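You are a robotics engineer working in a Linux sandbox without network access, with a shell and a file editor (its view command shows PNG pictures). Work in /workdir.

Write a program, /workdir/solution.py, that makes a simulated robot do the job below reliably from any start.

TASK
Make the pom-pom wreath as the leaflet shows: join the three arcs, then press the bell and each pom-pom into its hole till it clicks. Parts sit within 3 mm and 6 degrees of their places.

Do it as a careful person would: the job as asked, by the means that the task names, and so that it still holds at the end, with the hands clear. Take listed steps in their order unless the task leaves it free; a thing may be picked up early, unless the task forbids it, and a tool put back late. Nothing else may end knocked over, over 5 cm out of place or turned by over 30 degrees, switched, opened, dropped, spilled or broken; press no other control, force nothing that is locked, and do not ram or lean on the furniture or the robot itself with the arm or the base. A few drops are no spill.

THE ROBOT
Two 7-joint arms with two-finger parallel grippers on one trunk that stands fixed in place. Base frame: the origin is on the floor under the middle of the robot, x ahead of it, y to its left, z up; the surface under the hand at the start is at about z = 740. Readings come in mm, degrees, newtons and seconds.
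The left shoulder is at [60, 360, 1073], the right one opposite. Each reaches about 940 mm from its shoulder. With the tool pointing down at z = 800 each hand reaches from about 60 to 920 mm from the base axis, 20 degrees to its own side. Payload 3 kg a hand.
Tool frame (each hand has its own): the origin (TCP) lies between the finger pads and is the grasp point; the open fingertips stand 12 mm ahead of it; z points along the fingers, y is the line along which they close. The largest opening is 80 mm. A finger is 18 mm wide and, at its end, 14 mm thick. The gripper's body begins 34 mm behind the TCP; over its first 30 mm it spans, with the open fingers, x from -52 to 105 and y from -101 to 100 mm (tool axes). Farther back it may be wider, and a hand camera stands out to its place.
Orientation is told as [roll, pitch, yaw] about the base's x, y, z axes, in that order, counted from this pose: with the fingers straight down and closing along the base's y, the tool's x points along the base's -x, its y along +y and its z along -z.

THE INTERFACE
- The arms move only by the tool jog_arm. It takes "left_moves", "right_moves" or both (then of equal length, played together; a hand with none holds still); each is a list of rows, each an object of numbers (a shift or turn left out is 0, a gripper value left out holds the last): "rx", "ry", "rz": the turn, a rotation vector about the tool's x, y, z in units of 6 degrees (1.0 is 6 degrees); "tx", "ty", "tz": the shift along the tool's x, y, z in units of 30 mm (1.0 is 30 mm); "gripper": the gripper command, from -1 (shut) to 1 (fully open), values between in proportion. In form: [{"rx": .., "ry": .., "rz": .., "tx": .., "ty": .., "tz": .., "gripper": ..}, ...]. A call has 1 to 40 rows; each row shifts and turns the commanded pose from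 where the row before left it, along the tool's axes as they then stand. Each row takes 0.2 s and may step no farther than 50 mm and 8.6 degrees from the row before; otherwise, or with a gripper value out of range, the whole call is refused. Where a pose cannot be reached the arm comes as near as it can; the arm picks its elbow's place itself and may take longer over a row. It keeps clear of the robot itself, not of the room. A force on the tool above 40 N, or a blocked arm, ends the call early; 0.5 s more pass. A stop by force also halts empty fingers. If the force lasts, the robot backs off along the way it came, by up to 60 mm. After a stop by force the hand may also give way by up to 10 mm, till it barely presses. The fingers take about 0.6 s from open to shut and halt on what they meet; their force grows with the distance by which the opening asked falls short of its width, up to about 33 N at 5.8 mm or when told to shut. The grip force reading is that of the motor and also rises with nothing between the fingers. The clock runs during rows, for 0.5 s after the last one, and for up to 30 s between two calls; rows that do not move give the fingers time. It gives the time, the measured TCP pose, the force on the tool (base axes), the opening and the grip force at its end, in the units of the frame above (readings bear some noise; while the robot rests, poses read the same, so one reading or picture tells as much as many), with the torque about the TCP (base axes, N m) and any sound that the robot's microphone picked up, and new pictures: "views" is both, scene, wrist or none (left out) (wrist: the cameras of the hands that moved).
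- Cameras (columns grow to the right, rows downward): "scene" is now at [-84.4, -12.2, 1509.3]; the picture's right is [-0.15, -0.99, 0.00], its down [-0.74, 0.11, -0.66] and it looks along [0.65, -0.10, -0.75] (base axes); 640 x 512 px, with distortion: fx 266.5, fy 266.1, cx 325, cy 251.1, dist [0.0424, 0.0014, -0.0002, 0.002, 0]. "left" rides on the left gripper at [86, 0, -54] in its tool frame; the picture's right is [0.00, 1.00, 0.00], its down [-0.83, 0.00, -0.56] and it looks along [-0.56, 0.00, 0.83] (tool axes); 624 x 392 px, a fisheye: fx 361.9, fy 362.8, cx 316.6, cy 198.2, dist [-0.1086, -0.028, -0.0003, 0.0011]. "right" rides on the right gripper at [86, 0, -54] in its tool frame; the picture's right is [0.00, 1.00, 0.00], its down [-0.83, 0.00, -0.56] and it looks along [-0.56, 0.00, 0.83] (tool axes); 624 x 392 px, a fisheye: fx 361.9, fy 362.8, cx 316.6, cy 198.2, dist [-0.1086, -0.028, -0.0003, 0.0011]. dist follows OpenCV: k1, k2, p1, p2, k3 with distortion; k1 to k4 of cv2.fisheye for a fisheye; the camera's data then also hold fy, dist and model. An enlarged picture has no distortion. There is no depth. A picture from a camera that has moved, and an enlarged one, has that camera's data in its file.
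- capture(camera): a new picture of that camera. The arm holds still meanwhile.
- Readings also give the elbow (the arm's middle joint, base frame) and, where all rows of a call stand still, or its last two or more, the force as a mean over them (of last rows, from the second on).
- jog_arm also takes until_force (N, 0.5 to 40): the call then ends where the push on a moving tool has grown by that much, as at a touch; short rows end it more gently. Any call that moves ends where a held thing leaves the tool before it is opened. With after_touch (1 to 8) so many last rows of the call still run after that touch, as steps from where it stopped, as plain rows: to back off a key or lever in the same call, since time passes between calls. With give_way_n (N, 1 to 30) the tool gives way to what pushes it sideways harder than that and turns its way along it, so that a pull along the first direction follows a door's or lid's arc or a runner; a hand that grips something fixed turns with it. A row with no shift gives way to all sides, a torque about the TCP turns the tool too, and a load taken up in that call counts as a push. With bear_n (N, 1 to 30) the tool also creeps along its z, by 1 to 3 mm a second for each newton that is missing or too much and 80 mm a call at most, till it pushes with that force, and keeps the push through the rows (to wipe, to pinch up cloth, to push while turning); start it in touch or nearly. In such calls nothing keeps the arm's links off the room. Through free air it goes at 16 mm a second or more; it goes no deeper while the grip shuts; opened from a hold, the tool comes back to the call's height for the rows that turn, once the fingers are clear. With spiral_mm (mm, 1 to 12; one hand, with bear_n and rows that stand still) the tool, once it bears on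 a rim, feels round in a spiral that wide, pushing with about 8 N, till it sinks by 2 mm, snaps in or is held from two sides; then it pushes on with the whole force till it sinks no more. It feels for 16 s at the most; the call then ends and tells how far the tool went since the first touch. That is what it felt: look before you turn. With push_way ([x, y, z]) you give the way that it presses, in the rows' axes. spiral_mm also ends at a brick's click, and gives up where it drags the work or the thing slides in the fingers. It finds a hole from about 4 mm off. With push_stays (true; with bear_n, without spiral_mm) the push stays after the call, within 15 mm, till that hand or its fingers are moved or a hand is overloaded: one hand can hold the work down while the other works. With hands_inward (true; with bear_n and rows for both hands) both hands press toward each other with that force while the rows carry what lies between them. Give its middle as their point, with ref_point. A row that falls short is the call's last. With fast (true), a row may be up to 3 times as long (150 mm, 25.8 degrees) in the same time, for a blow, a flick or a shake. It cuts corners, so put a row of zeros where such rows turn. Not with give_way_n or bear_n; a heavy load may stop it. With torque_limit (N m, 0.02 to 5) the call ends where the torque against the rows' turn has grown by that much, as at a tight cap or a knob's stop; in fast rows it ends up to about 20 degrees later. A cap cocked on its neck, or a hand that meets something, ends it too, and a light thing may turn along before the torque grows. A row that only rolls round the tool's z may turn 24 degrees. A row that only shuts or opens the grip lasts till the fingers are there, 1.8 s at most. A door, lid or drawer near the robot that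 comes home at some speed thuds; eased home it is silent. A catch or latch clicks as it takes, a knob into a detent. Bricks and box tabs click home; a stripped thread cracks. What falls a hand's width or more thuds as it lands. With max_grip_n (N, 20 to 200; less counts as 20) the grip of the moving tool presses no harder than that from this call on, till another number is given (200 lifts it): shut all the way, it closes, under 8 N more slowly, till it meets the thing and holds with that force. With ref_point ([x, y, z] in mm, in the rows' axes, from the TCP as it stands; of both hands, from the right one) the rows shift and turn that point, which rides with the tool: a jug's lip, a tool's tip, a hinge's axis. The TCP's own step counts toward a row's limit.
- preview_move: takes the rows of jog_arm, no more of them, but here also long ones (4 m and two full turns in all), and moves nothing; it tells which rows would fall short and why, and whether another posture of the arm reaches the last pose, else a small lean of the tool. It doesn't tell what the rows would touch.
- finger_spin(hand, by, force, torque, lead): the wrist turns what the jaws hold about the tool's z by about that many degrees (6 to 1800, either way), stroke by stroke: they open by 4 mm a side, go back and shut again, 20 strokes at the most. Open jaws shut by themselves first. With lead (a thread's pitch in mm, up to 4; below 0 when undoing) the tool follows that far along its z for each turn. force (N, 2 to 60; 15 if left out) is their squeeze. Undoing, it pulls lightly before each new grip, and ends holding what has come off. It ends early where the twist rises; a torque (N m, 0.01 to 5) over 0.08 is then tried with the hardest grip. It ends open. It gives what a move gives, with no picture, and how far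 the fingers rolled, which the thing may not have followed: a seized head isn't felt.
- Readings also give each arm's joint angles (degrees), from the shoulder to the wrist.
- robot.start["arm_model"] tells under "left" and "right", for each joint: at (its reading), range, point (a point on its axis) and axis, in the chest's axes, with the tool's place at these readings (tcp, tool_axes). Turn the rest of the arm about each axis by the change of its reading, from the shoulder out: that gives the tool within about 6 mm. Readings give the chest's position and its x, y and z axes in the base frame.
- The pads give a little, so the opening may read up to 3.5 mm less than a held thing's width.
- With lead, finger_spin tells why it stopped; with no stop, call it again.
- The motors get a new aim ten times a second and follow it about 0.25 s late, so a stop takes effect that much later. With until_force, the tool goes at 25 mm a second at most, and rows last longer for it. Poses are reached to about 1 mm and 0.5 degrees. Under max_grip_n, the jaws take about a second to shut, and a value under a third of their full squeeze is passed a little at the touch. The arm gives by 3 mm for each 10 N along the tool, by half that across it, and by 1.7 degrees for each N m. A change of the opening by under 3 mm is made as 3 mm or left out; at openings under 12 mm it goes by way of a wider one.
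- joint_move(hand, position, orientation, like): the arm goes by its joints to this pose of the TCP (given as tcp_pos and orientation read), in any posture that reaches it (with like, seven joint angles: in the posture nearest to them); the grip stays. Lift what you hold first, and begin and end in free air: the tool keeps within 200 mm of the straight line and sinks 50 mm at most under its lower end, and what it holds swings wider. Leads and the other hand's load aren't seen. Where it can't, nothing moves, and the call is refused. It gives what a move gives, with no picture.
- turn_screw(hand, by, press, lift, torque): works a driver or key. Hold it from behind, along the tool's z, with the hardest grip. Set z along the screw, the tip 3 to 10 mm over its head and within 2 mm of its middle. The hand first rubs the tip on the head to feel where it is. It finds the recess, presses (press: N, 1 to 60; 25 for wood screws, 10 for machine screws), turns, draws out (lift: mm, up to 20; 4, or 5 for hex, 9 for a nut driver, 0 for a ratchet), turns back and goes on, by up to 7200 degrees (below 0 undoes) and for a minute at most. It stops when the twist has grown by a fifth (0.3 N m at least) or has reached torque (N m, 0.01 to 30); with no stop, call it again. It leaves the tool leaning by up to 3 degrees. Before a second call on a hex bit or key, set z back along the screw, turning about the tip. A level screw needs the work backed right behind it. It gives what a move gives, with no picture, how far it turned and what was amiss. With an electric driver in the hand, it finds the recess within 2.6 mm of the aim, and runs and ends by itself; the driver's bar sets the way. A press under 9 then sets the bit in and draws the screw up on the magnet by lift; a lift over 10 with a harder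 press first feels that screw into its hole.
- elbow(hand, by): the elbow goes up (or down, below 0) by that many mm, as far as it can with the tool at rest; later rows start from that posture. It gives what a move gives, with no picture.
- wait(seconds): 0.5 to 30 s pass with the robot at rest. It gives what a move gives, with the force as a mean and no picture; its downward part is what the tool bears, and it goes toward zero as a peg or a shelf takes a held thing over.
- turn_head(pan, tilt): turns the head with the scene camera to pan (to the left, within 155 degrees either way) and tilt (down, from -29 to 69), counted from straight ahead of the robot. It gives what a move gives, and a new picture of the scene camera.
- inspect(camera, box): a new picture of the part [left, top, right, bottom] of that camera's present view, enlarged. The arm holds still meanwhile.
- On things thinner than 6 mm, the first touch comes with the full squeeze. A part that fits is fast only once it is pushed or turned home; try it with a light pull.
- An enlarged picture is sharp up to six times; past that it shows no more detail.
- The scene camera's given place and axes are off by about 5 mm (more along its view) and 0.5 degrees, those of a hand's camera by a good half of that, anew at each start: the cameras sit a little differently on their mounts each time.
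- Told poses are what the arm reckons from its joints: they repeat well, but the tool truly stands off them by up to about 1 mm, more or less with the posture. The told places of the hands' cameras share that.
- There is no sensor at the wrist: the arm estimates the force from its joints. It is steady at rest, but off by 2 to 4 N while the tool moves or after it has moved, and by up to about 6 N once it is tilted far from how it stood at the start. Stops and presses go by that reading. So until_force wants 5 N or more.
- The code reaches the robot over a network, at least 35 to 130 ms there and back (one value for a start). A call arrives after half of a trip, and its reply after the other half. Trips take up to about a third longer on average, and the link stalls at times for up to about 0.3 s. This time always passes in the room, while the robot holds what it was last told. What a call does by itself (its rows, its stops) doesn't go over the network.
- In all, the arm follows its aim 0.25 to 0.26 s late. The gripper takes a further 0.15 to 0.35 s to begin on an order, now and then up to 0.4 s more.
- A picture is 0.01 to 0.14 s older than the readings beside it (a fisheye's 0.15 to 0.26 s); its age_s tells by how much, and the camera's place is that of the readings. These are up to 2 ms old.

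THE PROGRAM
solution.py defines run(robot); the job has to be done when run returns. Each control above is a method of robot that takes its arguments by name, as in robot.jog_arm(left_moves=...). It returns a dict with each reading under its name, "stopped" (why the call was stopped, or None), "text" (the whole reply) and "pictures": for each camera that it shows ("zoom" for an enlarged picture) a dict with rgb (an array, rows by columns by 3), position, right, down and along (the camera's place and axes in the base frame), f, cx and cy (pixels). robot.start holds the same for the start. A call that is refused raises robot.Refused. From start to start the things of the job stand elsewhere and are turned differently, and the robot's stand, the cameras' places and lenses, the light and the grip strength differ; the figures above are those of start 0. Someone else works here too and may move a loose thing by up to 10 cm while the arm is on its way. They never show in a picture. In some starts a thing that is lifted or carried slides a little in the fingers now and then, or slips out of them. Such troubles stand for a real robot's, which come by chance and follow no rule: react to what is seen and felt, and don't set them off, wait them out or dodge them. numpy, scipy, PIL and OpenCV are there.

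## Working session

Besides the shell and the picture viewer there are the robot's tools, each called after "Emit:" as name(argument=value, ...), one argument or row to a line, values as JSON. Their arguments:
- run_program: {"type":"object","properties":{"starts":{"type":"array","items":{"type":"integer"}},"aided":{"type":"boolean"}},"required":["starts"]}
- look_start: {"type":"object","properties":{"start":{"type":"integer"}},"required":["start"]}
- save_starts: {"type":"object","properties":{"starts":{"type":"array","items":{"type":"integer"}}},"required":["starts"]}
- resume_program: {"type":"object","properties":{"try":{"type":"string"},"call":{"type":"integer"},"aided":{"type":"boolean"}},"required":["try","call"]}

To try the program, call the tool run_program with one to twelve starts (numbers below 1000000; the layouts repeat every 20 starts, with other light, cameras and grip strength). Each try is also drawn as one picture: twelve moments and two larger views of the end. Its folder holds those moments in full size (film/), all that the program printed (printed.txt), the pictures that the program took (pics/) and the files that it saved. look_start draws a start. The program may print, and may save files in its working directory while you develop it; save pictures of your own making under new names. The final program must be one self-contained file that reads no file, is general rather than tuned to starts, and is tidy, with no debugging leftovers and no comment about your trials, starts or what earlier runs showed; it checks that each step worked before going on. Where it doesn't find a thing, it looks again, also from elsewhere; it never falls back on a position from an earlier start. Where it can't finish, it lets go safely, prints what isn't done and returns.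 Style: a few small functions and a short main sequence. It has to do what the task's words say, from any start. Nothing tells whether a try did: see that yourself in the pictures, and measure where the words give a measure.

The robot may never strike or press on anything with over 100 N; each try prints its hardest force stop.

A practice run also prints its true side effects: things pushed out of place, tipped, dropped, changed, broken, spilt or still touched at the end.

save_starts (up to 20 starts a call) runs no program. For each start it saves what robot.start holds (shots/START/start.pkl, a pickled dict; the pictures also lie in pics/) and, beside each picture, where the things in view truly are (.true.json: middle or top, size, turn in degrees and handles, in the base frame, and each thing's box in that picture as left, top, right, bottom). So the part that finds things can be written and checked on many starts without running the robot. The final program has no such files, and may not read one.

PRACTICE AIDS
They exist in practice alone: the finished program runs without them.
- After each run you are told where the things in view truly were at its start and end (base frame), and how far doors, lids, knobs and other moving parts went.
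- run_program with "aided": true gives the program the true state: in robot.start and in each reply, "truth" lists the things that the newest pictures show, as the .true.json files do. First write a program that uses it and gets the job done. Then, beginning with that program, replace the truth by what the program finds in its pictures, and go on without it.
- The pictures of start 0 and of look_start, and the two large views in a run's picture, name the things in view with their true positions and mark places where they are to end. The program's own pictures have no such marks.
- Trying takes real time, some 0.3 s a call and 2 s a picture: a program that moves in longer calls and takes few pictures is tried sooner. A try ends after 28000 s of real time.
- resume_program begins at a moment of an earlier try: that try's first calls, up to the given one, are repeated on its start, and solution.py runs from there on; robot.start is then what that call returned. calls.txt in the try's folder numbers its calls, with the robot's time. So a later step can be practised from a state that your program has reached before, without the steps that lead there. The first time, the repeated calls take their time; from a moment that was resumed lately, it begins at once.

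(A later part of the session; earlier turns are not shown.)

Emit:
run_program(
  starts=[68,69,71,72,73,74,75,78],
  aided=true,
)

```text
start 68: the program ran to its end; ended at 2054 s after 948 calls; force stops 0; side effects: none; picture: runs/048_start68/film.png
truly, at the start (base frame, mm): hanger arc middle [677.0, 132.0, 746.0], turned -74.0 degrees; wreath arc middle [404.0, 168.0, 746.0], turned -145.0 degrees; wreath arc middle [574.0, -37.0, 746.0], turned 5.0 degrees; big white pom-pom middle [613.0, 277.0, 760.0], turned -179.0 degrees; wreath bell middle [473.0, -256.0, 758.0], turned -162.0 degrees; big white pom-pom middle [464.0, 406.0, 760.0], turned -126.0 degrees; big green pom-pom middle [658.0, -265.0, 760.0], turned 165.0 degrees; big white pom-pom middle [458.0, -39.0, 760.0], turned 179.0 degrees; big red pom-pom middle [756.0, 443.0, 760.0], turned -94.0 degrees; big white pom-pom middle [526.0, 210.0, 763.0], turned -26.0 degrees; big green pom-pom middle [711.0, 80.0, 772.0], turned -123.0 degrees; big white pom-pom middle [725.0, -271.0, 760.0], turned 34.0 degrees; big red pom-pom middle [612.0, -77.0, 757.0], turned 124.0 degrees; big white pom-pom middle [539.0, -34.0, 772.0], turned 83.0 degrees; big green pom-pom middle [534.0, 514.0, 760.0], turned 139.0 degrees; turned post middle [583.0, -377.0, 825.0], turned -90.0 degrees
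truly, at the end (base frame, mm): hanger arc middle [413.0, -1.0, 746.0], turned -180.0 degrees; wreath arc middle [473.0, 113.0, 746.0], turned -60.0 degrees; wreath arc middle [353.0, 113.0, 746.0], turned 60.0 degrees; big white pom-pom middle [475.0, 140.0, 768.0], turned 130.0 degrees; wreath bell middle [391.0, -7.0, 765.0], turned -89.0 degrees; big white pom-pom middle [391.0, 163.0, 768.0], turned 1.0 degrees; big green pom-pom middle [476.0, 15.0, 768.0], turned -134.0 degrees; big white pom-pom middle [328.0, 102.0, 768.0], turned 121.0 degrees; big red pom-pom middle [351.0, 141.0, 768.0], turned 42.0 degrees; big white pom-pom middle [498.0, 55.0, 768.0], turned -61.0 degrees; big green pom-pom middle [436.0, 163.0, 768.0], turned -180.0 degrees; big white pom-pom middle [346.0, 142.0, 820.0], turned -49.0 degrees; big red pom-pom middle [498.0, 101.0, 768.0], turned 152.0 degrees; big white pom-pom middle [436.0, -8.0, 768.0], turned 177.0 degrees; big green pom-pom middle [328.0, 55.0, 768.0], turned -31.0 degrees; turned post middle [583.0, -377.0, 825.0], turned -90.0 degrees
Setback: it is not clear which arc has the loop.
Setback: the arm was stopped: stopped in row 5 (right hand): the held thing left the tool; the commanded pose is now the measured one.
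Setback: dropped way.
Setback: dropped way2.
Setback: dropped low.
Setback: dropped centre.
Setback: dropped meet.
Setback: dropped way.
Setback: dropped meet.
Setback: dropped centre.
Setback: no loose white pom-pom is in sight.
Setback: no loose white pom-pom is in sight.
Setback: no loose white pom-pom is in sight.
Setback: no loose white pom-pom is in sight.
Setback: no loose white pom-pom is in sight.
Setback: the peg of a white pom-pom cannot be reached.
Setback: no loose white pom-pom is in sight.
Setback: no loose white pom-pom is in sight.
Setback: no loose white pom-pom is in sight.
Not done: hole 11 lacks its white pom-pom.
time 2053.6 misses 4

start 69: the program ran to its end; ended at 1851 s after 905 calls; force stops 0; side effects: none; picture: runs/048_start69/film.png
truly, at the start (base frame, mm): hanger arc middle [631.0, -33.0, 746.0], turned -2.0 degrees; wreath arc middle [490.0, 115.0, 746.0], turned 7.0 degrees; wreath arc middle [548.0, -180.0, 746.0], turned -176.0 degrees; big white pom-pom middle [488.0, 171.0, 759.0], turned -152.0 degrees; wreath bell middle [653.0, -224.0, 754.0], turned -64.0 degrees; big white pom-pom middle [421.0, 159.0, 760.0], turned 176.0 degrees; big green pom-pom middle [550.0, -237.0, 757.0], turned 111.0 degrees; big white pom-pom middle [480.0, -432.0, 760.0], turned 21.0 degrees; big red pom-pom middle [579.0, -61.0, 772.0], turned 54.0 degrees; big white pom-pom middle [614.0, 166.0, 762.0], turned -75.0 degrees; big green pom-pom middle [697.0, 76.0, 758.0], turned 19.0 degrees; big white pom-pom middle [596.0, -451.0, 760.0], turned -93.0 degrees; big red pom-pom middle [439.0, -353.0, 760.0], turned 42.0 degrees; big white pom-pom middle [727.0, -313.0, 760.0], turned 99.0 degrees; big green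 pom-pom middle [688.0, 108.0, 760.0], turned -37.0 degrees; pom-pom block middle [558.0, 248.0, 751.0], turned -97.0 degrees
truly, at the end (base frame, mm): hanger arc middle [480.0, -61.0, 746.0], turned -120.0 degrees; wreath arc middle [412.0, 48.0, 746.0], turned 0.0 degrees; wreath arc middle [351.0, -57.0, 746.0], turned 120.0 degrees; big white pom-pom middle [434.0, -107.0, 768.0], turned -39.0 degrees; wreath bell middle [474.0, -84.0, 766.0], turned 105.0 degrees; big white pom-pom middle [496.0, -45.0, 768.0], turned 89.0 degrees; big green pom-pom middle [496.0, 1.0, 768.0], turned 116.0 degrees; big white pom-pom middle [474.0, 40.0, 768.0], turned -149.0 degrees; big red pom-pom middle [326.0, -45.0, 768.0], turned -126.0 degrees; big white pom-pom middle [327.0, 1.0, 768.0], turned -133.0 degrees; big green pom-pom middle [350.0, 41.0, 769.0], turned -119.0 degrees; big white pom-pom middle [389.0, 63.0, 768.0], turned 45.0 degrees; big red pom-pom middle [435.0, 63.0, 768.0], turned -29.0 degrees; big white pom-pom middle [349.0, -84.0, 768.0], turned 113.0 degrees; big green pom-pom middle [389.0, -107.0, 768.0], turned 62.0 degrees; turned post middle [583.0, -527.0, 825.0], turned -90.0 degrees
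Setback: the fingers shut to 0 mm, not to 44.
Setback: dropped meet.
Setback: dropped centre.
Setback: dropped way2.
Setback: dropped low.
Setback: dropped centre.
Setback: dropped way.
Setback: dropped low.
Setback: the peg of a white pom-pom cannot be reached.
Setback: dropped centre.
The wreath is made.
time 1851.0 misses 2

start 71: the program ran to its end; ended at 1815 s after 886 calls; force stops 0; side effects: none; picture: runs/048_start71/film.png
truly, at the start (base frame, mm): hanger arc middle [681.0, -71.0, 746.0], turned 177.0 degrees; wreath arc middle [701.0, 71.0, 746.0], turned 2.0 degrees; wreath arc middle [691.0, -227.0, 746.0], turned 179.0 degrees; big white pom-pom middle [751.0, 342.0, 760.0], turned 87.0 degrees; wreath bell middle [818.0, -381.0, 758.0], turned -135.0 degrees; big white pom-pom middle [851.0, 215.0, 760.0], turned -9.0 degrees; big green pom-pom middle [816.0, -247.0, 765.0], turned -13.0 degrees; big white pom-pom middle [564.0, -382.0, 760.0], turned -17.0 degrees; big red pom-pom middle [765.0, 136.0, 760.0], turned 38.0 degrees; big white pom-pom middle [615.0, 101.0, 759.0], turned -102.0 degrees; big green pom-pom middle [563.0, 113.0, 757.0], turned -161.0 degrees; big white pom-pom middle [680.0, -471.0, 760.0], turned -121.0 degrees; big red pom-pom middle [604.0, -492.0, 760.0], turned -155.0 degrees; big white pom-pom middle [620.0, -284.0, 759.0], turned -135.0 degrees; big green pom-pom middle [722.0, 6.0, 757.0], turned -144.0 degrees; pom-pom block middle [729.0, 215.0, 751.0], turned -90.0 degrees
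truly, at the end (base frame, mm): hanger arc middle [545.0, -5.0, 746.0], turned -61.0 degrees; wreath arc middle [416.0, -7.0, 746.0], turned 59.0 degrees; wreath arc middle [474.0, -112.0, 746.0], turned 179.0 degrees; big white pom-pom middle [455.0, 43.0, 768.0], turned 177.0 degrees; wreath bell middle [562.0, -22.0, 766.0], turned -91.0 degrees; big white pom-pom middle [497.0, -128.0, 768.0], turned -2.0 degrees; big green pom-pom middle [390.0, -64.0, 768.0], turned -32.0 degrees; big white pom-pom middle [391.0, -19.0, 768.0], turned 12.0 degrees; big red pom-pom middle [451.0, -127.0, 768.0], turned 146.0 degrees; big white pom-pom middle [539.0, 18.0, 768.0], turned -90.0 degrees; big green pom-pom middle [500.0, 42.0, 768.0], turned 29.0 degrees; big white pom-pom middle [561.0, -67.0, 768.0], turned -67.0 degrees; big red pom-pom middle [415.0, 20.0, 768.0], turned 60.0 degrees; big white pom-pom middle [412.0, -103.0, 768.0], turned 146.0 degrees; big green pom-pom middle [537.0, -107.0, 769.0], turned 26.0 degrees; mitten arm middle [485.0, 570.0, 784.0], turned -90.0 degrees
Setback: dropped centre.
Setback: dropped low.
Setback: dropped meet.
Setback: dropped low.
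Setback: the fingers shut to 0 mm, not to 40.
Setback: dropped way2.
Setback: dropped meet.
Setback: dropped way.
Setback: dropped meet.
The wreath is made.
time 1814.6 misses 3

start 72: the program ran to its end; ended at 2105 s after 1010 calls; force stops 0; side effects: none; picture: runs/048_start72/film.png
truly, at the start (base frame, mm): hanger arc middle [776.0, 40.0, 746.0], turned -75.0 degrees; wreath arc middle [604.0, 122.0, 746.0], turned -7.0 degrees; wreath arc middle [684.0, -126.0, 746.0], turned -178.0 degrees; big white pom-pom middle [669.0, 126.0, 772.0], turned -104.0 degrees; wreath bell middle [844.0, -241.0, 758.0], turned 78.0 degrees; big white pom-pom middle [586.0, 160.0, 772.0], turned 32.0 degrees; big green pom-pom middle [676.0, -386.0, 760.0], turned -56.0 degrees; big white pom-pom middle [785.0, -176.0, 760.0], turned 140.0 degrees; big red pom-pom middle [825.0, 291.0, 760.0], turned 53.0 degrees; big white pom-pom middle [678.0, 5.0, 760.0], turned 126.0 degrees; big green pom-pom middle [834.0, 396.0, 760.0], turned -74.0 degrees; big white pom-pom middle [830.0, -357.0, 760.0], turned -30.0 degrees; big red pom-pom middle [692.0, -191.0, 759.0], turned -88.0 degrees; big white pom-pom middle [542.0, -220.0, 760.0], turned -86.0 degrees; big green pom-pom middle [807.0, 178.0, 760.0], turned 75.0 degrees; pom-pom block middle [695.0, 310.0, 751.0], turned -90.0 degrees
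truly, at the end (base frame, mm): hanger arc middle [537.0, -37.0, 746.0], turned -119.0 degrees; wreath arc middle [467.0, 70.0, 746.0], turned 1.0 degrees; wreath arc middle [408.0, -35.0, 746.0], turned 121.0 degrees; big white pom-pom middle [554.0, -21.0, 768.0], turned 60.0 degrees; wreath bell middle [531.0, -60.0, 766.0], turned -140.0 degrees; big white pom-pom middle [529.0, 64.0, 768.0], turned 126.0 degrees; big green pom-pom middle [405.0, 62.0, 768.0], turned 151.0 degrees; big white pom-pom middle [492.0, -84.0, 768.0], turned -29.0 degrees; big red pom-pom middle [383.0, -23.0, 768.0], turned 104.0 degrees; big white pom-pom middle [444.0, 85.0, 768.0], turned -119.0 degrees; big green pom-pom middle [446.0, -84.0, 768.0], turned -117.0 degrees; big white pom-pom middle [383.0, 23.0, 768.0], turned 152.0 degrees; big red pom-pom middle [490.0, 86.0, 768.0], turned 121.0 degrees; big white pom-pom middle [406.0, -62.0, 768.0], turned 95.0 degrees; big green pom-pom middle [553.0, 25.0, 768.0], turned 91.0 degrees; little fir figure middle [625.0, -477.0, 788.0], turned -90.0 degrees
Setback: the arc does not sit in the ring.
Setback: dropped meet.
Setback: the peg met neither its hole nor the wood beside it.
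Setback: dropped hole.
Setback: the arm was stopped: stopped in row 18 (left hand): the held thing left the tool; the commanded pose is now the measured one.
Setback: dropped way2.
Setback: dropped centre.
Setback: dropped way2.
Setback: dropped low.
Setback: dropped centre.
Setback: the white pom-pom is not where it was seen.
Setback: dropped low.
The wreath is made.
time 2105.4 misses 4

start 73: the program ran to its end; ended at 2214 s after 1030 calls; force stops 0; side effects: none; picture: runs/048_start73/film.png
truly, at the start (base frame, mm): hanger arc middle [783.0, -5.0, 746.0], turned 92.0 degrees; wreath arc middle [538.0, -1.0, 746.0], turned 101.0 degrees; wreath arc middle [663.0, -228.0, 746.0], turned -167.0 degrees; big white pom-pom middle [843.0, 296.0, 760.0], turned 51.0 degrees; wreath bell middle [731.0, -478.0, 758.0], turned 33.0 degrees; big white pom-pom middle [742.0, -104.0, 760.0], turned -161.0 degrees; big green pom-pom middle [654.0, -258.0, 772.0], turned 148.0 degrees; big white pom-pom middle [796.0, -263.0, 757.0], turned -102.0 degrees; big red pom-pom middle [575.0, 48.0, 763.0], turned -48.0 degrees; big white pom-pom middle [654.0, 327.0, 760.0], turned -162.0 degrees; big green pom-pom middle [688.0, 41.0, 760.0], turned 41.0 degrees; big white pom-pom middle [810.0, -400.0, 760.0], turned 37.0 degrees; big red pom-pom middle [817.0, -336.0, 760.0], turned 1.0 degrees; big white pom-pom middle [536.0, -435.0, 760.0], turned 121.0 degrees; big green pom-pom middle [551.0, 118.0, 760.0], turned 90.0 degrees; pom-pom block middle [685.0, -368.0, 751.0], turned -90.0 degrees
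truly, at the end (base frame, mm): hanger arc middle [411.0, -85.0, 746.0], turned 120.0 degrees; wreath arc middle [539.0, -81.0, 746.0], turned -121.0 degrees; wreath arc middle [480.0, 23.0, 746.0], turned 0.0 degrees; big white pom-pom middle [843.0, 296.0, 760.0], turned 51.0 degrees; wreath bell middle [394.0, -69.0, 766.0], turned 84.0 degrees; big white pom-pom middle [562.0, -67.0, 778.0], turned -106.0 degrees; big green pom-pom middle [418.0, 17.0, 768.0], turned 153.0 degrees; big white pom-pom middle [796.0, -263.0, 757.0], turned -102.0 degrees; big red pom-pom middle [541.0, -109.0, 768.0], turned -121.0 degrees; big white pom-pom middle [501.0, -131.0, 768.0], turned 28.0 degrees; big green pom-pom middle [565.0, -24.0, 768.0], turned 106.0 degrees; big white pom-pom middle [589.0, -202.0, 765.0], turned 126.0 degrees; big red pom-pom middle [502.0, 39.0, 768.0], turned -54.0 degrees; big white pom-pom middle [416.0, -108.0, 768.0], turned -45.0 degrees; big green pom-pom middle [456.0, -131.0, 768.0], turned -32.0 degrees; mitten arm middle [485.0, 570.0, 784.0], turned -90.0 degrees
Setback: the arm was stopped: stopped in row 14 (right hand): the held thing left the tool; the commanded pose is now the measured one.
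Setback: dropped meet.
Setback: the arm was stopped: stopped in row 20 (right hand): the held thing left the tool; the commanded pose is now the measured one.
Setback: dropped centre.
Setback: dropped centre.
Setback: dropped way2.
Setback: dropped low.
Setback: the hole is not where it should be.
Setback: the hole is not where it should be.
Setback: the hole is not where it should be.
Setback: the hole is not where it should be.
Setback: the hole is not where it should be.
Setback: the hole is not where it should be.
Setback: the arm was stopped: stopped in row 5 (right hand): the held thing left the tool; the commanded pose is now the measured one.
Setback: the hole is not where it should be.
Setback: the hole is not where it should be.
Not done: hole 5 lacks its white pom-pom; hole 7 lacks its white pom-pom; hole 9 lacks its white pom-pom; hole 11 lacks its white pom-pom.
time 2214.2 misses 4

start 74: the program ran to its end; ended at 1901 s after 940 calls; force stops 0; side effects: none; picture: runs/048_start74/film.png
truly, at the start (base frame, mm): hanger arc middle [776.0, -10.0, 746.0], turned -75.0 degrees; wreath arc middle [674.0, 125.0, 746.0], turned 0.0 degrees; wreath arc middle [684.0, -176.0, 746.0], turned -178.0 degrees; big white pom-pom middle [672.0, 44.0, 757.0], turned 42.0 degrees; wreath bell middle [596.0, -228.0, 755.0], turned -159.0 degrees; big white pom-pom middle [639.0, -2.0, 760.0], turned -87.0 degrees; big green pom-pom middle [535.0, -193.0, 760.0], turned -104.0 degrees; big white pom-pom middle [595.0, -424.0, 760.0], turned -47.0 degrees; big red pom-pom middle [511.0, 325.0, 760.0], turned -141.0 degrees; big white pom-pom middle [621.0, 108.0, 772.0], turned -148.0 degrees; big green pom-pom middle [776.0, 369.0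, 760.0], turned 69.0 degrees; big white pom-pom middle [835.0, -362.0, 760.0], turned -142.0 degrees; big red pom-pom middle [861.0, -252.0, 757.0], turned -74.0 degrees; big white pom-pom middle [685.0, -230.0, 762.0], turned -86.0 degrees; big green pom-pom middle [776.0, 24.0, 772.0], turned -39.0 degrees; pom-pom block middle [695.0, -320.0, 751.0], turned -90.0 degrees
truly, at the end (base frame, mm): hanger arc middle [546.0, 38.0, 746.0], turned -62.0 degrees; wreath arc middle [418.0, 38.0, 746.0], turned 58.0 degrees; wreath arc middle [475.0, -69.0, 746.0], turned 178.0 degrees; big white pom-pom middle [497.0, -85.0, 768.0], turned 42.0 degrees; wreath bell middle [562.0, 20.0, 765.0], turned -122.0 degrees; big white pom-pom middle [393.0, 27.0, 768.0], turned -68.0 degrees; big green pom-pom middle [503.0, 85.0, 768.0], turned -4.0 degrees; big white pom-pom middle [412.0, -60.0, 768.0], turned 85.0 degrees; big red pom-pom middle [417.0, 66.0, 768.0], turned -67.0 degrees; big white pom-pom middle [561.0, -25.0, 768.0], turned 3.0 degrees; big green pom-pom middle [537.0, -64.0, 768.0], turned 150.0 degrees; big white pom-pom middle [457.0, 87.0, 768.0], turned -167.0 degrees; big red pom-pom middle [451.0, -84.0, 768.0], turned 57.0 degrees; big white pom-pom middle [541.0, 61.0, 768.0], turned -35.0 degrees; big green pom-pom middle [391.0, -19.0, 768.0], turned 88.0 degrees; little fir figure middle [625.0, -527.0, 788.0], turned -90.0 degrees
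Setback: the arm was stopped: stopped in row 5 (right hand): the held thing left the tool; the commanded pose is now the measured one.
Setback: an arc lay on top of something.
Setback: dropped meet.
Setback: the arm was stopped: stopped in row 5 (right hand): the held thing left the tool; the commanded pose is now the measured one.
Setback: dropped way.
Setback: the arm was stopped: stopped in row 5 (left hand): the held thing left the tool; the commanded pose is now the measured one.
Setback: dropped low.
Setback: dropped hole.
Setback: dropped way.
Setback: dropped way2.
Setback: dropped meet.
Setback: dropped way.
The wreath is made.
time 1901.3 misses 2

start 75: the program ran to its end; ended at 2309 s after 1123 calls; force stops 0; side effects: none; picture: runs/048_start75/film.png
truly, at the start (base frame, mm): hanger arc middle [688.0, -100.0, 746.0], turned -78.0 degrees; wreath arc middle [514.0, 10.0, 746.0], turned 22.0 degrees; wreath arc middle [593.0, -289.0, 746.0], turned -173.0 degrees; big white pom-pom middle [558.0, 48.0, 772.0], turned 155.0 degrees; wreath bell middle [652.0, -545.0, 758.0], turned -149.0 degrees; big white pom-pom middle [437.0, -107.0, 760.0], turned 92.0 degrees; big green pom-pom middle [432.0, -310.0, 760.0], turned 115.0 degrees; big white pom-pom middle [714.0, -533.0, 760.0], turned -7.0 degrees; big red pom-pom middle [580.0, -27.0, 757.0], turned -166.0 degrees; big white pom-pom middle [347.0, -16.0, 757.0], turned -8.0 degrees; big green pom-pom middle [772.0, -34.0, 763.0], turned -57.0 degrees; big white pom-pom middle [736.0, -363.0, 760.0], turned -71.0 degrees; big red pom-pom middle [644.0, -311.0, 772.0], turned 171.0 degrees; big white pom-pom middle [456.0, -499.0, 760.0], turned 93.0 degrees;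 big green pom-pom middle [730.0, 22.0, 760.0], turned -133.0 degrees; pom-pom block middle [595.0, -420.0, 751.0], turned -90.0 degrees
truly, at the end (base frame, mm): hanger arc middle [420.0, -144.0, 746.0], turned -179.0 degrees; wreath arc middle [478.0, -29.0, 746.0], turned -59.0 degrees; wreath arc middle [358.0, -32.0, 746.0], turned 61.0 degrees; big white pom-pom middle [284.0, 104.0, 765.0], turned 53.0 degrees; wreath bell middle [397.0, -151.0, 766.0], turned 0.0 degrees; big white pom-pom middle [505.0, -87.0, 768.0], turned -120.0 degrees; big green pom-pom middle [482.0, -127.0, 768.0], turned -66.0 degrees; big white pom-pom middle [390.0, 16.0, 777.0], turned 179.0 degrees; big red pom-pom middle [355.0, -4.0, 768.0], turned 165.0 degrees; big white pom-pom middle [443.0, -150.0, 768.0], turned 6.0 degrees; big green pom-pom middle [334.0, -89.0, 768.0], turned -23.0 degrees; big white pom-pom middle [479.0, 108.0, 765.0], turned -5.0 degrees; big red pom-pom middle [504.0, -41.0, 768.0], turned -77.0 degrees; big white pom-pom middle [481.0, -2.0, 768.0], turned -43.0 degrees; big green pom-pom middle [440.0, 20.0, 768.0], turned -14.0 degrees; tall fir tree middle [490.0, 520.0, 798.0], turned -90.0 degrees
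Setback: dropped meet.
Setback: dropped hole.
Setback: dropped way2.
Setback: dropped way2.
Setback: dropped centre.
Setback: dropped low.
Setback: the hole is not where it should be.
Setback: the hole is not where it should be.
Setback: the hole is not where it should be.
Setback: the hole is not where it should be.
Setback: the hole is not where it should be.
Setback: the hole is not where it should be.
Setback: the hole is not where it should be.
Setback: the hole is not where it should be.
Setback: the hole is not where it should be.
Not done: hole 7 lacks its white pom-pom; hole 9 lacks its white pom-pom; hole 11 lacks its white pom-pom.
time 2309.4 misses 14

start 78: the program ran to its end; ended at 1539 s after 812 calls; force stops 0; side effects: none; picture: runs/048_start78/film.png
truly, at the start (base frame, mm): hanger arc middle [688.0, 38.0, 746.0], turned -78.0 degrees; wreath arc middle [566.0, 166.0, 746.0], turned 2.0 degrees; wreath arc middle [584.0, -126.0, 746.0], turned -178.0 degrees; big white pom-pom middle [461.0, 228.0, 760.0], turned 33.0 degrees; wreath bell middle [472.0, -226.0, 758.0], turned 80.0 degrees; big white pom-pom middle [537.0, 169.0, 772.0], turned 93.0 degrees; big green pom-pom middle [445.0, -343.0, 760.0], turned 50.0 degrees; big white pom-pom middle [731.0, -298.0, 760.0], turned 91.0 degrees; big red pom-pom middle [555.0, 89.0, 760.0], turned -101.0 degrees; big white pom-pom middle [689.0, 355.0, 760.0], turned -73.0 degrees; big green pom-pom middle [597.0, 118.0, 757.0], turned 178.0 degrees; big white pom-pom middle [540.0, -153.0, 772.0], turned -144.0 degrees; big red pom-pom middle [639.0, -174.0, 760.0], turned 159.0 degrees; big white pom-pom middle [633.0, -358.0, 760.0], turned 104.0 degrees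; big green pom-pom middle [653.0, 194.0, 760.0], turned -6.0 degrees; pom-pom block middle [595.0, -270.0, 751.0], turned -90.0 degrees
truly, at the end (base frame, mm): hanger arc middle [480.0, 39.0, 746.0], turned -60.0 degrees; wreath arc middle [351.0, 34.0, 746.0], turned 60.0 degrees; wreath arc middle [413.0, -70.0, 746.0], turned -180.0 degrees; big white pom-pom middle [435.0, -86.0, 768.0], turned -82.0 degrees; wreath bell middle [497.0, 23.0, 766.0], turned -79.0 degrees; big white pom-pom middle [327.0, 22.0, 768.0], turned 90.0 degrees; big green pom-pom middle [327.0, -24.0, 768.0], turned -89.0 degrees; big white pom-pom middle [350.0, -63.0, 768.0], turned 41.0 degrees; big red pom-pom middle [349.0, 61.0, 768.0], turned -151.0 degrees; big white pom-pom middle [389.0, 84.0, 769.0], turned 16.0 degrees; big green pom-pom middle [434.0, 84.0, 768.0], turned -120.0 degrees; big white pom-pom middle [474.0, 62.0, 768.0], turned -49.0 degrees; big red pom-pom middle [390.0, -86.0, 769.0], turned 176.0 degrees; big white pom-pom middle [497.0, -23.0, 768.0], turned -118.0 degrees; big green pom-pom middle [475.0, -62.0, 769.0], turned -142.0 degrees; turned post middle [583.0, -477.0, 825.0], turned -90.0 degrees
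Setback: dropped centre.
Setback: dropped way.
Setback: dropped way.
Setback: dropped way2.
Setback: dropped centre.
Setback: dropped meet.
Setback: dropped low.
Setback: dropped low.
The wreath is made.
time 1539.3 misses 1
```

```bash
cd /workdir; for s in 73 75; do echo == $s; awk '/DROP low/{p=1} p' runs/048_start$s/log.txt | grep -v "  truth \[[0-9]" | cut -c1-260 | head -26; done; echo == 68;  awk '/DROP centre/{n++} n>=2' runs/048_start68/log.txt | cut -c1-260 | head -50; echo == 69; grep -B32 "cannot be reached" runs/048_start69/log.txt | cut -c1-200
```

```text
== 73
1232.2 c602 DROP low [562.  -70.  787.3]
1232.2 c602 SETBACK dropped low ['fit_ball', 'find_hole']
1232.2 c602 stand_clear
1266.8 c617   unmatched truth [('white', [562.0, -67.0, 778.0], 0)] loose 3 of 4 new []
1266.8 c617 survey [([478.0, -46.0], 209, 3, True)] w803,-405 w838,291 w790,-265?
1266.8 c617 fit_ball white 5
1266.8 c617  aside white [ 803.2 -405.9  760.1] el -4 True
1281.3 c619   observe white True [ 804.3 -404.8  761.6] moved [1.1 1.1 1.4] peg 37 el -2 turned 3 True 143
1287.9 c623   grasped right [ 804.1 -404.8  762.6] [ 0.1  0.  10.1] err [-0.2  0.   0. ] w 38.2 cost -7
1303.6 c629   observe white True [ 564.8 -491.8  760. ] moved [-1.2 -3.8 -0.5] peg 176 el 7 turned 9 True 751
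1310.0 c633   grasped right [ 531.9 -489.5  761.3] [ 0.2 -0.3 -3.5] err [ 0.5  0.2 -0.7] w 4.7 cost -11
1317.4 c636   taker sees [-0.8 -0.2  1.2]
1331.6 c644   TRUE white left tilt 3 yaw -93.0 toolx 74 c [ 2.4 -0.1  0.7] off [ 0.6 -0.8  0.6]
1331.6 c644   tip left [ 5.6 -0.8 32.7] off [ 0.6 -0.8  0.6]
1331.6 c644   lean [ 9.3 -0.2] at [ 0.9 -0.7  0.7]
1334.0 c646   RESIDUAL [2]
1334.0 c646   fit find_hole 3 [3] moved [-1.9 -1.6  0.1] [ 0. -0.  0.]
1334.0 c646 SETBACK the hole is not where it should be ['fit_ball', 'find_hole']
1334.0 c646 stand_clear
1339.8 c649    jog stand_clear left [527.4 153.7 772.9]  F [0.2, -0.4, 1.6] w 37.8 ['touch']
1376.8 c666   unmatched truth [('white', [562.0, -67.0, 778.0], 0)] loose 3 of 4 new [('white', array([562. , 117.4, 759.6]), True)]
1376.8 c666 survey [([478.0, -46.0], 209, 3, True)] w562,117 w838,291 w789,-265?
1376.8 c666 fit_ball white 5
1376.8 c666  aside white [562.  117.4 759.6] el 57 True
1395.2 c669   observe white True [561.6 117.3 761. ] moved [-0.4 -0.   1.5] peg 134 el 53 turned 4 True 696
1402.4 c673   grasped left [563.2 117.1 768.4] [  0.1 -12.1 149.9] err [0.4 0.5 0.5] w 39.0 cost -6
== 75
1319.3 c677 DROP low [395.3  19.3 787.4]
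1319.3 c677 SETBACK dropped low ['fit_ball', 'find_hole']
1319.3 c677 stand_clear
1352.2 c693   unmatched truth [('white', [390.0, 16.0, 777.0], 15)] loose 2 of 3 new [('white', array([279.5, 106.9, 760. ]), True)]
1352.2 c693 survey [([418.0, -64.0], 271, 3, True)] w733,-356 w279,106
1352.2 c693 fit_ball white 7
1352.2 c693  aside white [ 733.5 -356.2  760.8] el -9 True
1366.3 c694   unwind right [-117.9, 60.5, 98.6] [-24.0, -7.5, 0.0] 
1371.6 c696   observe white True [ 733.5 -356.1  760.7] moved [-0.   0.  -0.1] peg -68 el -2 turned 8 True 171
1378.6 c700   grasped right [ 732.9 -358.   767.6] [ 14.9  -0.  -29.8] err [ 0.3 -0.3  0.1] w 39.1 cost -3
1391.0 c706   observe white True [ 580.5 -291.1  760. ] moved [ 0.5 -1.1 -0.5] peg -101 el 4 turned 6 True 719
1397.0 c710   grasped right [ 575.  -324.2  762.3] [ 0.   0.2 79.5] err [ 0.7 -0.2  0.3] w 4.6 cost -11
1402.8 c713   taker sees [ 1.2 -0.   0.4]
1416.6 c721   TRUE white left tilt 2 yaw -145.0 toolx 16 c [0.9 0.3 0.2] off [ 0.6 -0.2  0.5]
1416.6 c721   tip left [ 5.6 -0.2 32.7] off [ 0.6 -0.2  0.5]
1416.6 c721   lean [ 9. -0.] at [ 0.9 -0.2  0.7]
1419.0 c723   RESIDUAL [1]
1419.0 c723   fit find_hole 3 [3] moved [ 0.8 -1.7  0.1] [0. 0. 0.]
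1419.0 c723 SETBACK the hole is not where it should be ['fit_ball', 'find_hole']
1419.0 c723 stand_clear
1426.1 c726    jog stand_clear left [444.4 141.6 772.6]  F [0.3, 0.6, 0.6] w 38.0 ['touch']
1461.0 c743   unmatched truth [('white', [390.0, 16.0, 777.0], 15)] loose 2 of 3 new [('white', array([482.3, 107.2, 761. ]), True)]
1461.0 c743 survey [([420.0, -64.0], 270, 3, True)] w482,107 w279,106
1461.0 c743 fit_ball white 7
1461.0 c743  aside white [482.3 107.2 761. ] el 53 True
1476.5 c745   observe white True [481.7 106.8 762.3] moved [-0.6 -0.4  1.4] peg 148 el 59 turned 7 True 960
== 68
1662.8 c810 DROP centre [348.4 141.5 857.6]
1662.8 c810 SETBACK dropped centre ['fit_ball']
1662.8 c810 stand_clear
1695.9 c826   unmatched truth [] loose 0 of 1 new []
1695.9 c826 survey [([412.0, 76.0], 270, 3, True)] 
1695.9 c826 fit_ball white 11
1695.9 c826 SETBACK no loose white pom-pom is in sight ['fit_ball']
1695.9 c826 stand_clear
1733.5 c839   unmatched truth [] loose 0 of 1 new []
1733.5 c839 survey [([414.0, 76.0], 270, 3, True)] 
1733.5 c839 fit_ball white 11
1733.5 c839 SETBACK no loose white pom-pom is in sight ['fit_ball']
1733.5 c839 stand_clear
1745.7 c840   unwind right [-122.7, 40.7, 102.7] [-25.2, -7.6, 1.0] 
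1774.0 c853   unmatched truth [] loose 0 of 1 new []
1774.0 c853 survey [([412.0, 76.0], 270, 3, True)] 
1774.0 c853 fit_ball white 11
1774.0 c853 SETBACK no loose white pom-pom is in sight ['fit_ball']
1774.0 c853 stand_clear
1813.8 c867   unmatched truth [] loose 0 of 1 new []
1813.8 c867 survey [([414.0, 76.0], 270, 3, True)] 
1813.8 c867 fit_ball white 11
1813.8 c867 SETBACK no loose white pom-pom is in sight ['fit_ball']
1813.8 c867 stand_clear
1826.4 c868   unwind right [-118.9, 56.0, 99.7] [-25.6, -7.8, 1.3] 
1856.3 c881   unmatched truth [] loose 0 of 1 new []
1856.3 c881 survey [([412.0, 76.0], 271, 3, True)] 
1856.3 c881 fit_ball white 11
1856.3 c881 SETBACK no loose white pom-pom is in sight ['fit_ball']
1856.3 c881 stand_clear
1892.3 c894   unmatched truth [] loose 1 of 1 new [('white', array([326. , 107.1, 771.7]), False)]
1892.3 c894 survey [([414.0, 76.0], 270, 3, True)] w326,107?
1892.3 c894 fit_ball white 11
1892.3 c894  aside white [326.  107.1 771.7] el -23 False
1892.3 c894  aside white [326.  107.1 771.7] el -23 False
1907.9 c896   unwind right [-118.8, 54.5, 99.7] [-24.6, -7.4, 0.7] 
1913.5 c898   observe white True [328.2 105.2 771.8] moved [ 2.2 -2.   0.1] peg 112 el -23 turned 0 False 0
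1913.5 c898      truth [328.0, 102.0, 768.0] el -88 err [-1.8  8.3  1.5]
1919.3 c900   observe white True [329.9 102.4 775.8] moved [ 1.8 -2.8  3.9] peg 24 el -48 turned 72 False -9
1919.3 c900      truth [328.0, 102.0, 768.0] el -88 err [5.6 2.1 3.3]
1927.0 c902   unwind right [58.5, -44.6, -78.3] [-22.3, -7.4, -1.8] 
1932.3 c904   observe white True [329.7 101.3 777.2] moved [-0.2 -1.1  1.4] peg 24 el -48 turned 0 False -9
1932.3 c904      truth [328.0, 102.0, 768.0] el -88 err [5.4 0.9 4.7]
1932.3 c904  aside white [329.7 101.3 777.2] el -48 False
1932.3 c904  aside white [329.7 101.3 777.2] el -48 False
1932.3 c904  aside white [329.7 101.3 777.2] el -48 False
1932.3 c904  aside white [329.7 101.3 777.2] el -48 False
1932.3 c904  aside white [329.7 101.3 777.2] el -48 False
1932.3 c904  aside white [329.7 101.3 777.2] el -48 False
1932.3 c904  aside white [329.7 101.3 777.2] el -48 False
== 69
1567.0 c774   observe white True [ 534.2 -192.   760. ] moved [-5.8  2.  -0.5] peg 152 el 30 turned 6 True 600
1567.0 c774      truth [529.0, -191.0, 763.0] el 27 err [ 0.6  1.4 -0. ]
1573.2 c778   grasped right [ 509.1 -179.   778.2] [ -0.1  30.  -27.9] err [-0.3 -0.1 -0.2] w 4.6 cost -10
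1582.3 c781   taker sees [ 0.9 -0.1  0.7]
1594.3 c787   unwind right [-116.7, 66.3, 98.5] [-23.3, -7.6, -0.6] 
1600.3 c789   TRUE white left tilt 4 yaw 113.0 toolx -46 c [ 0.8 -0.2  0.3] off [ 0.6 -1.1  0.6]
1600.3 c789   tip left [ 5.6 -1.1 32.7] off [ 0.6 -1.1  0.6]
1600.3 c789   lean [ 9.6 -0.5] at [ 0.7 -0.8  0.6]
1602.6 c791   RESIDUAL [3]
1602.6 c791   fit find_hole 3 [9] moved [-0.2 -1.4 -0. ] [0. 0. 0.]
1607.0 c794    jog press left [ 0.1 -0.4  4.5] [-0.1  0.2 -0. ] F [-1.2, 2.2, 6.6] w 38.4 
1608.4 c795    jog press left [ 0.3 -0.7 -0.6] [-0.3  0.2 -0.1] F [-1.9, 0.0, 7.5] w 38.4 ['heard: snap']
1609.1 c796    jog press left [ 0.2 -0.7 -0.6] [-0.1  0.2 -0. ] F [-0.3, 0.1, 1.1] w 38.4 
1609.1 c796   press True short -0.6 yaw 134
1611.5 c798 fit_ball white 11
1611.5 c798  aside white [327.5   0.3 774.8] el -23 False
1611.5 c798  aside white [327.5   0.3 774.8] el -23 False
1622.3 c801   observe white True [327.6   1.7 776.4] moved [0.1 1.5 1.5] peg -74 el -15 turned 13 False 15
1622.3 c801      truth [327.0, 1.0, 768.0] el -89 err [ 2.1 -4.9  6.8]
1629.6 c804   observe white True [327.6   1.6 776.5] moved [ 0.  -0.1  0.2] peg -74 el -15 turned 0 False 15
1629.6 c804      truth [327.0, 1.0, 768.0] el -89 err [ 2.1 -5.   7. ]
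1633.7 c806   observe white True [327.9   1.1 776.5] moved [ 0.3 -0.5  0. ] peg -50 el -44 turned 36 False -4
1633.7 c806      truth [327.0, 1.0, 768.0] el -89 err [ 3.6 -3.2  4.4]
1633.7 c806  aside white [327.9   1.1 776.5] el -44 False
1633.7 c806  aside white [327.9   1.1 776.5] el -44 False
1633.7 c806  aside white [327.9   1.1 776.5] el -44 False
1633.7 c806  aside white [327.9   1.1 776.5] el -44 False
1633.7 c806  aside white [327.9   1.1 776.5] el -44 False
1633.7 c806  aside white [327.9   1.1 776.5] el -44 False
1633.7 c806  aside white [327.9   1.1 776.5] el -44 False
1633.7 c806  aside white [327.9   1.1 776.5] el -44 False
1633.7 c806  aside white [327.9   1.1 776.5] el -44 False
1633.7 c806 SETBACK the peg of a white pom-pom cannot be reached ['fit_ball']
```

```bash
cd /workdir && ls && cat build.sh && wc -l s*.py
```

```text
__pycache__
bak046
build.sh
camlib.py
dev.py
devlog.py
devrun.py
e1.py
e2.py
e3.py
exp.py
exp_arcdrop.py
exp_balldrop.py
exp_survey.py
final_033.py
final_038.py
final_046.py
lib0.py
lib1.py
mont.py
pics
pl.sh
resume.py
runs
s1_base.py
s2_survey.py
s3_close.py
s4_rig.py
s5_plan.py
s6_skills.py
s7_main.py
shots
solution.py
start0
sub.py
t1.py
t10.py
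t11.py
t12.py
t13.py
t14.py
t15.py
t16.py
t17.py
t18.py
t19.py
t2.py
t20.py
t21.py
t22.py
t23.py
t24.py
t25.py
t26.py
t27.py
t28.py
t29.py
t3.py
t30.py
t31.py
t32.py
t33.py
t34.py
t35.py
t36.py
t37.py
t38.py
t39.py
t4.py
t40.py
t41.py
t42.py
t43.py
t44.py
t45.py
t46.py
t47.py
t48.py
t5.py
t6.py
t7.py
t8.py
t9.py
truth.py
v
#!/bin/sh
# build.sh            -> final program
# build.sh N [exp.py] -> program with dev logging, stops after N setbacks
if [ -n "$1" ]; then (cat s[1-7]_*.py; echo "DEV_MAX_SETBACKS = $1"; [ -n "$2" ] && cat $2; cat devlog.py) > solution.py; else cat s[1-7]_*.py > solution.py; fi
python3 -m py_compile solution.py && wc -l solution.py
   322 s1_base.py
   318 s2_survey.py
   235 s3_close.py
   122 s4_rig.py
   209 s5_plan.py
   443 s6_skills.py
    65 s7_main.py
  1893 solution.py
     5 sub.py
  3612 total
```

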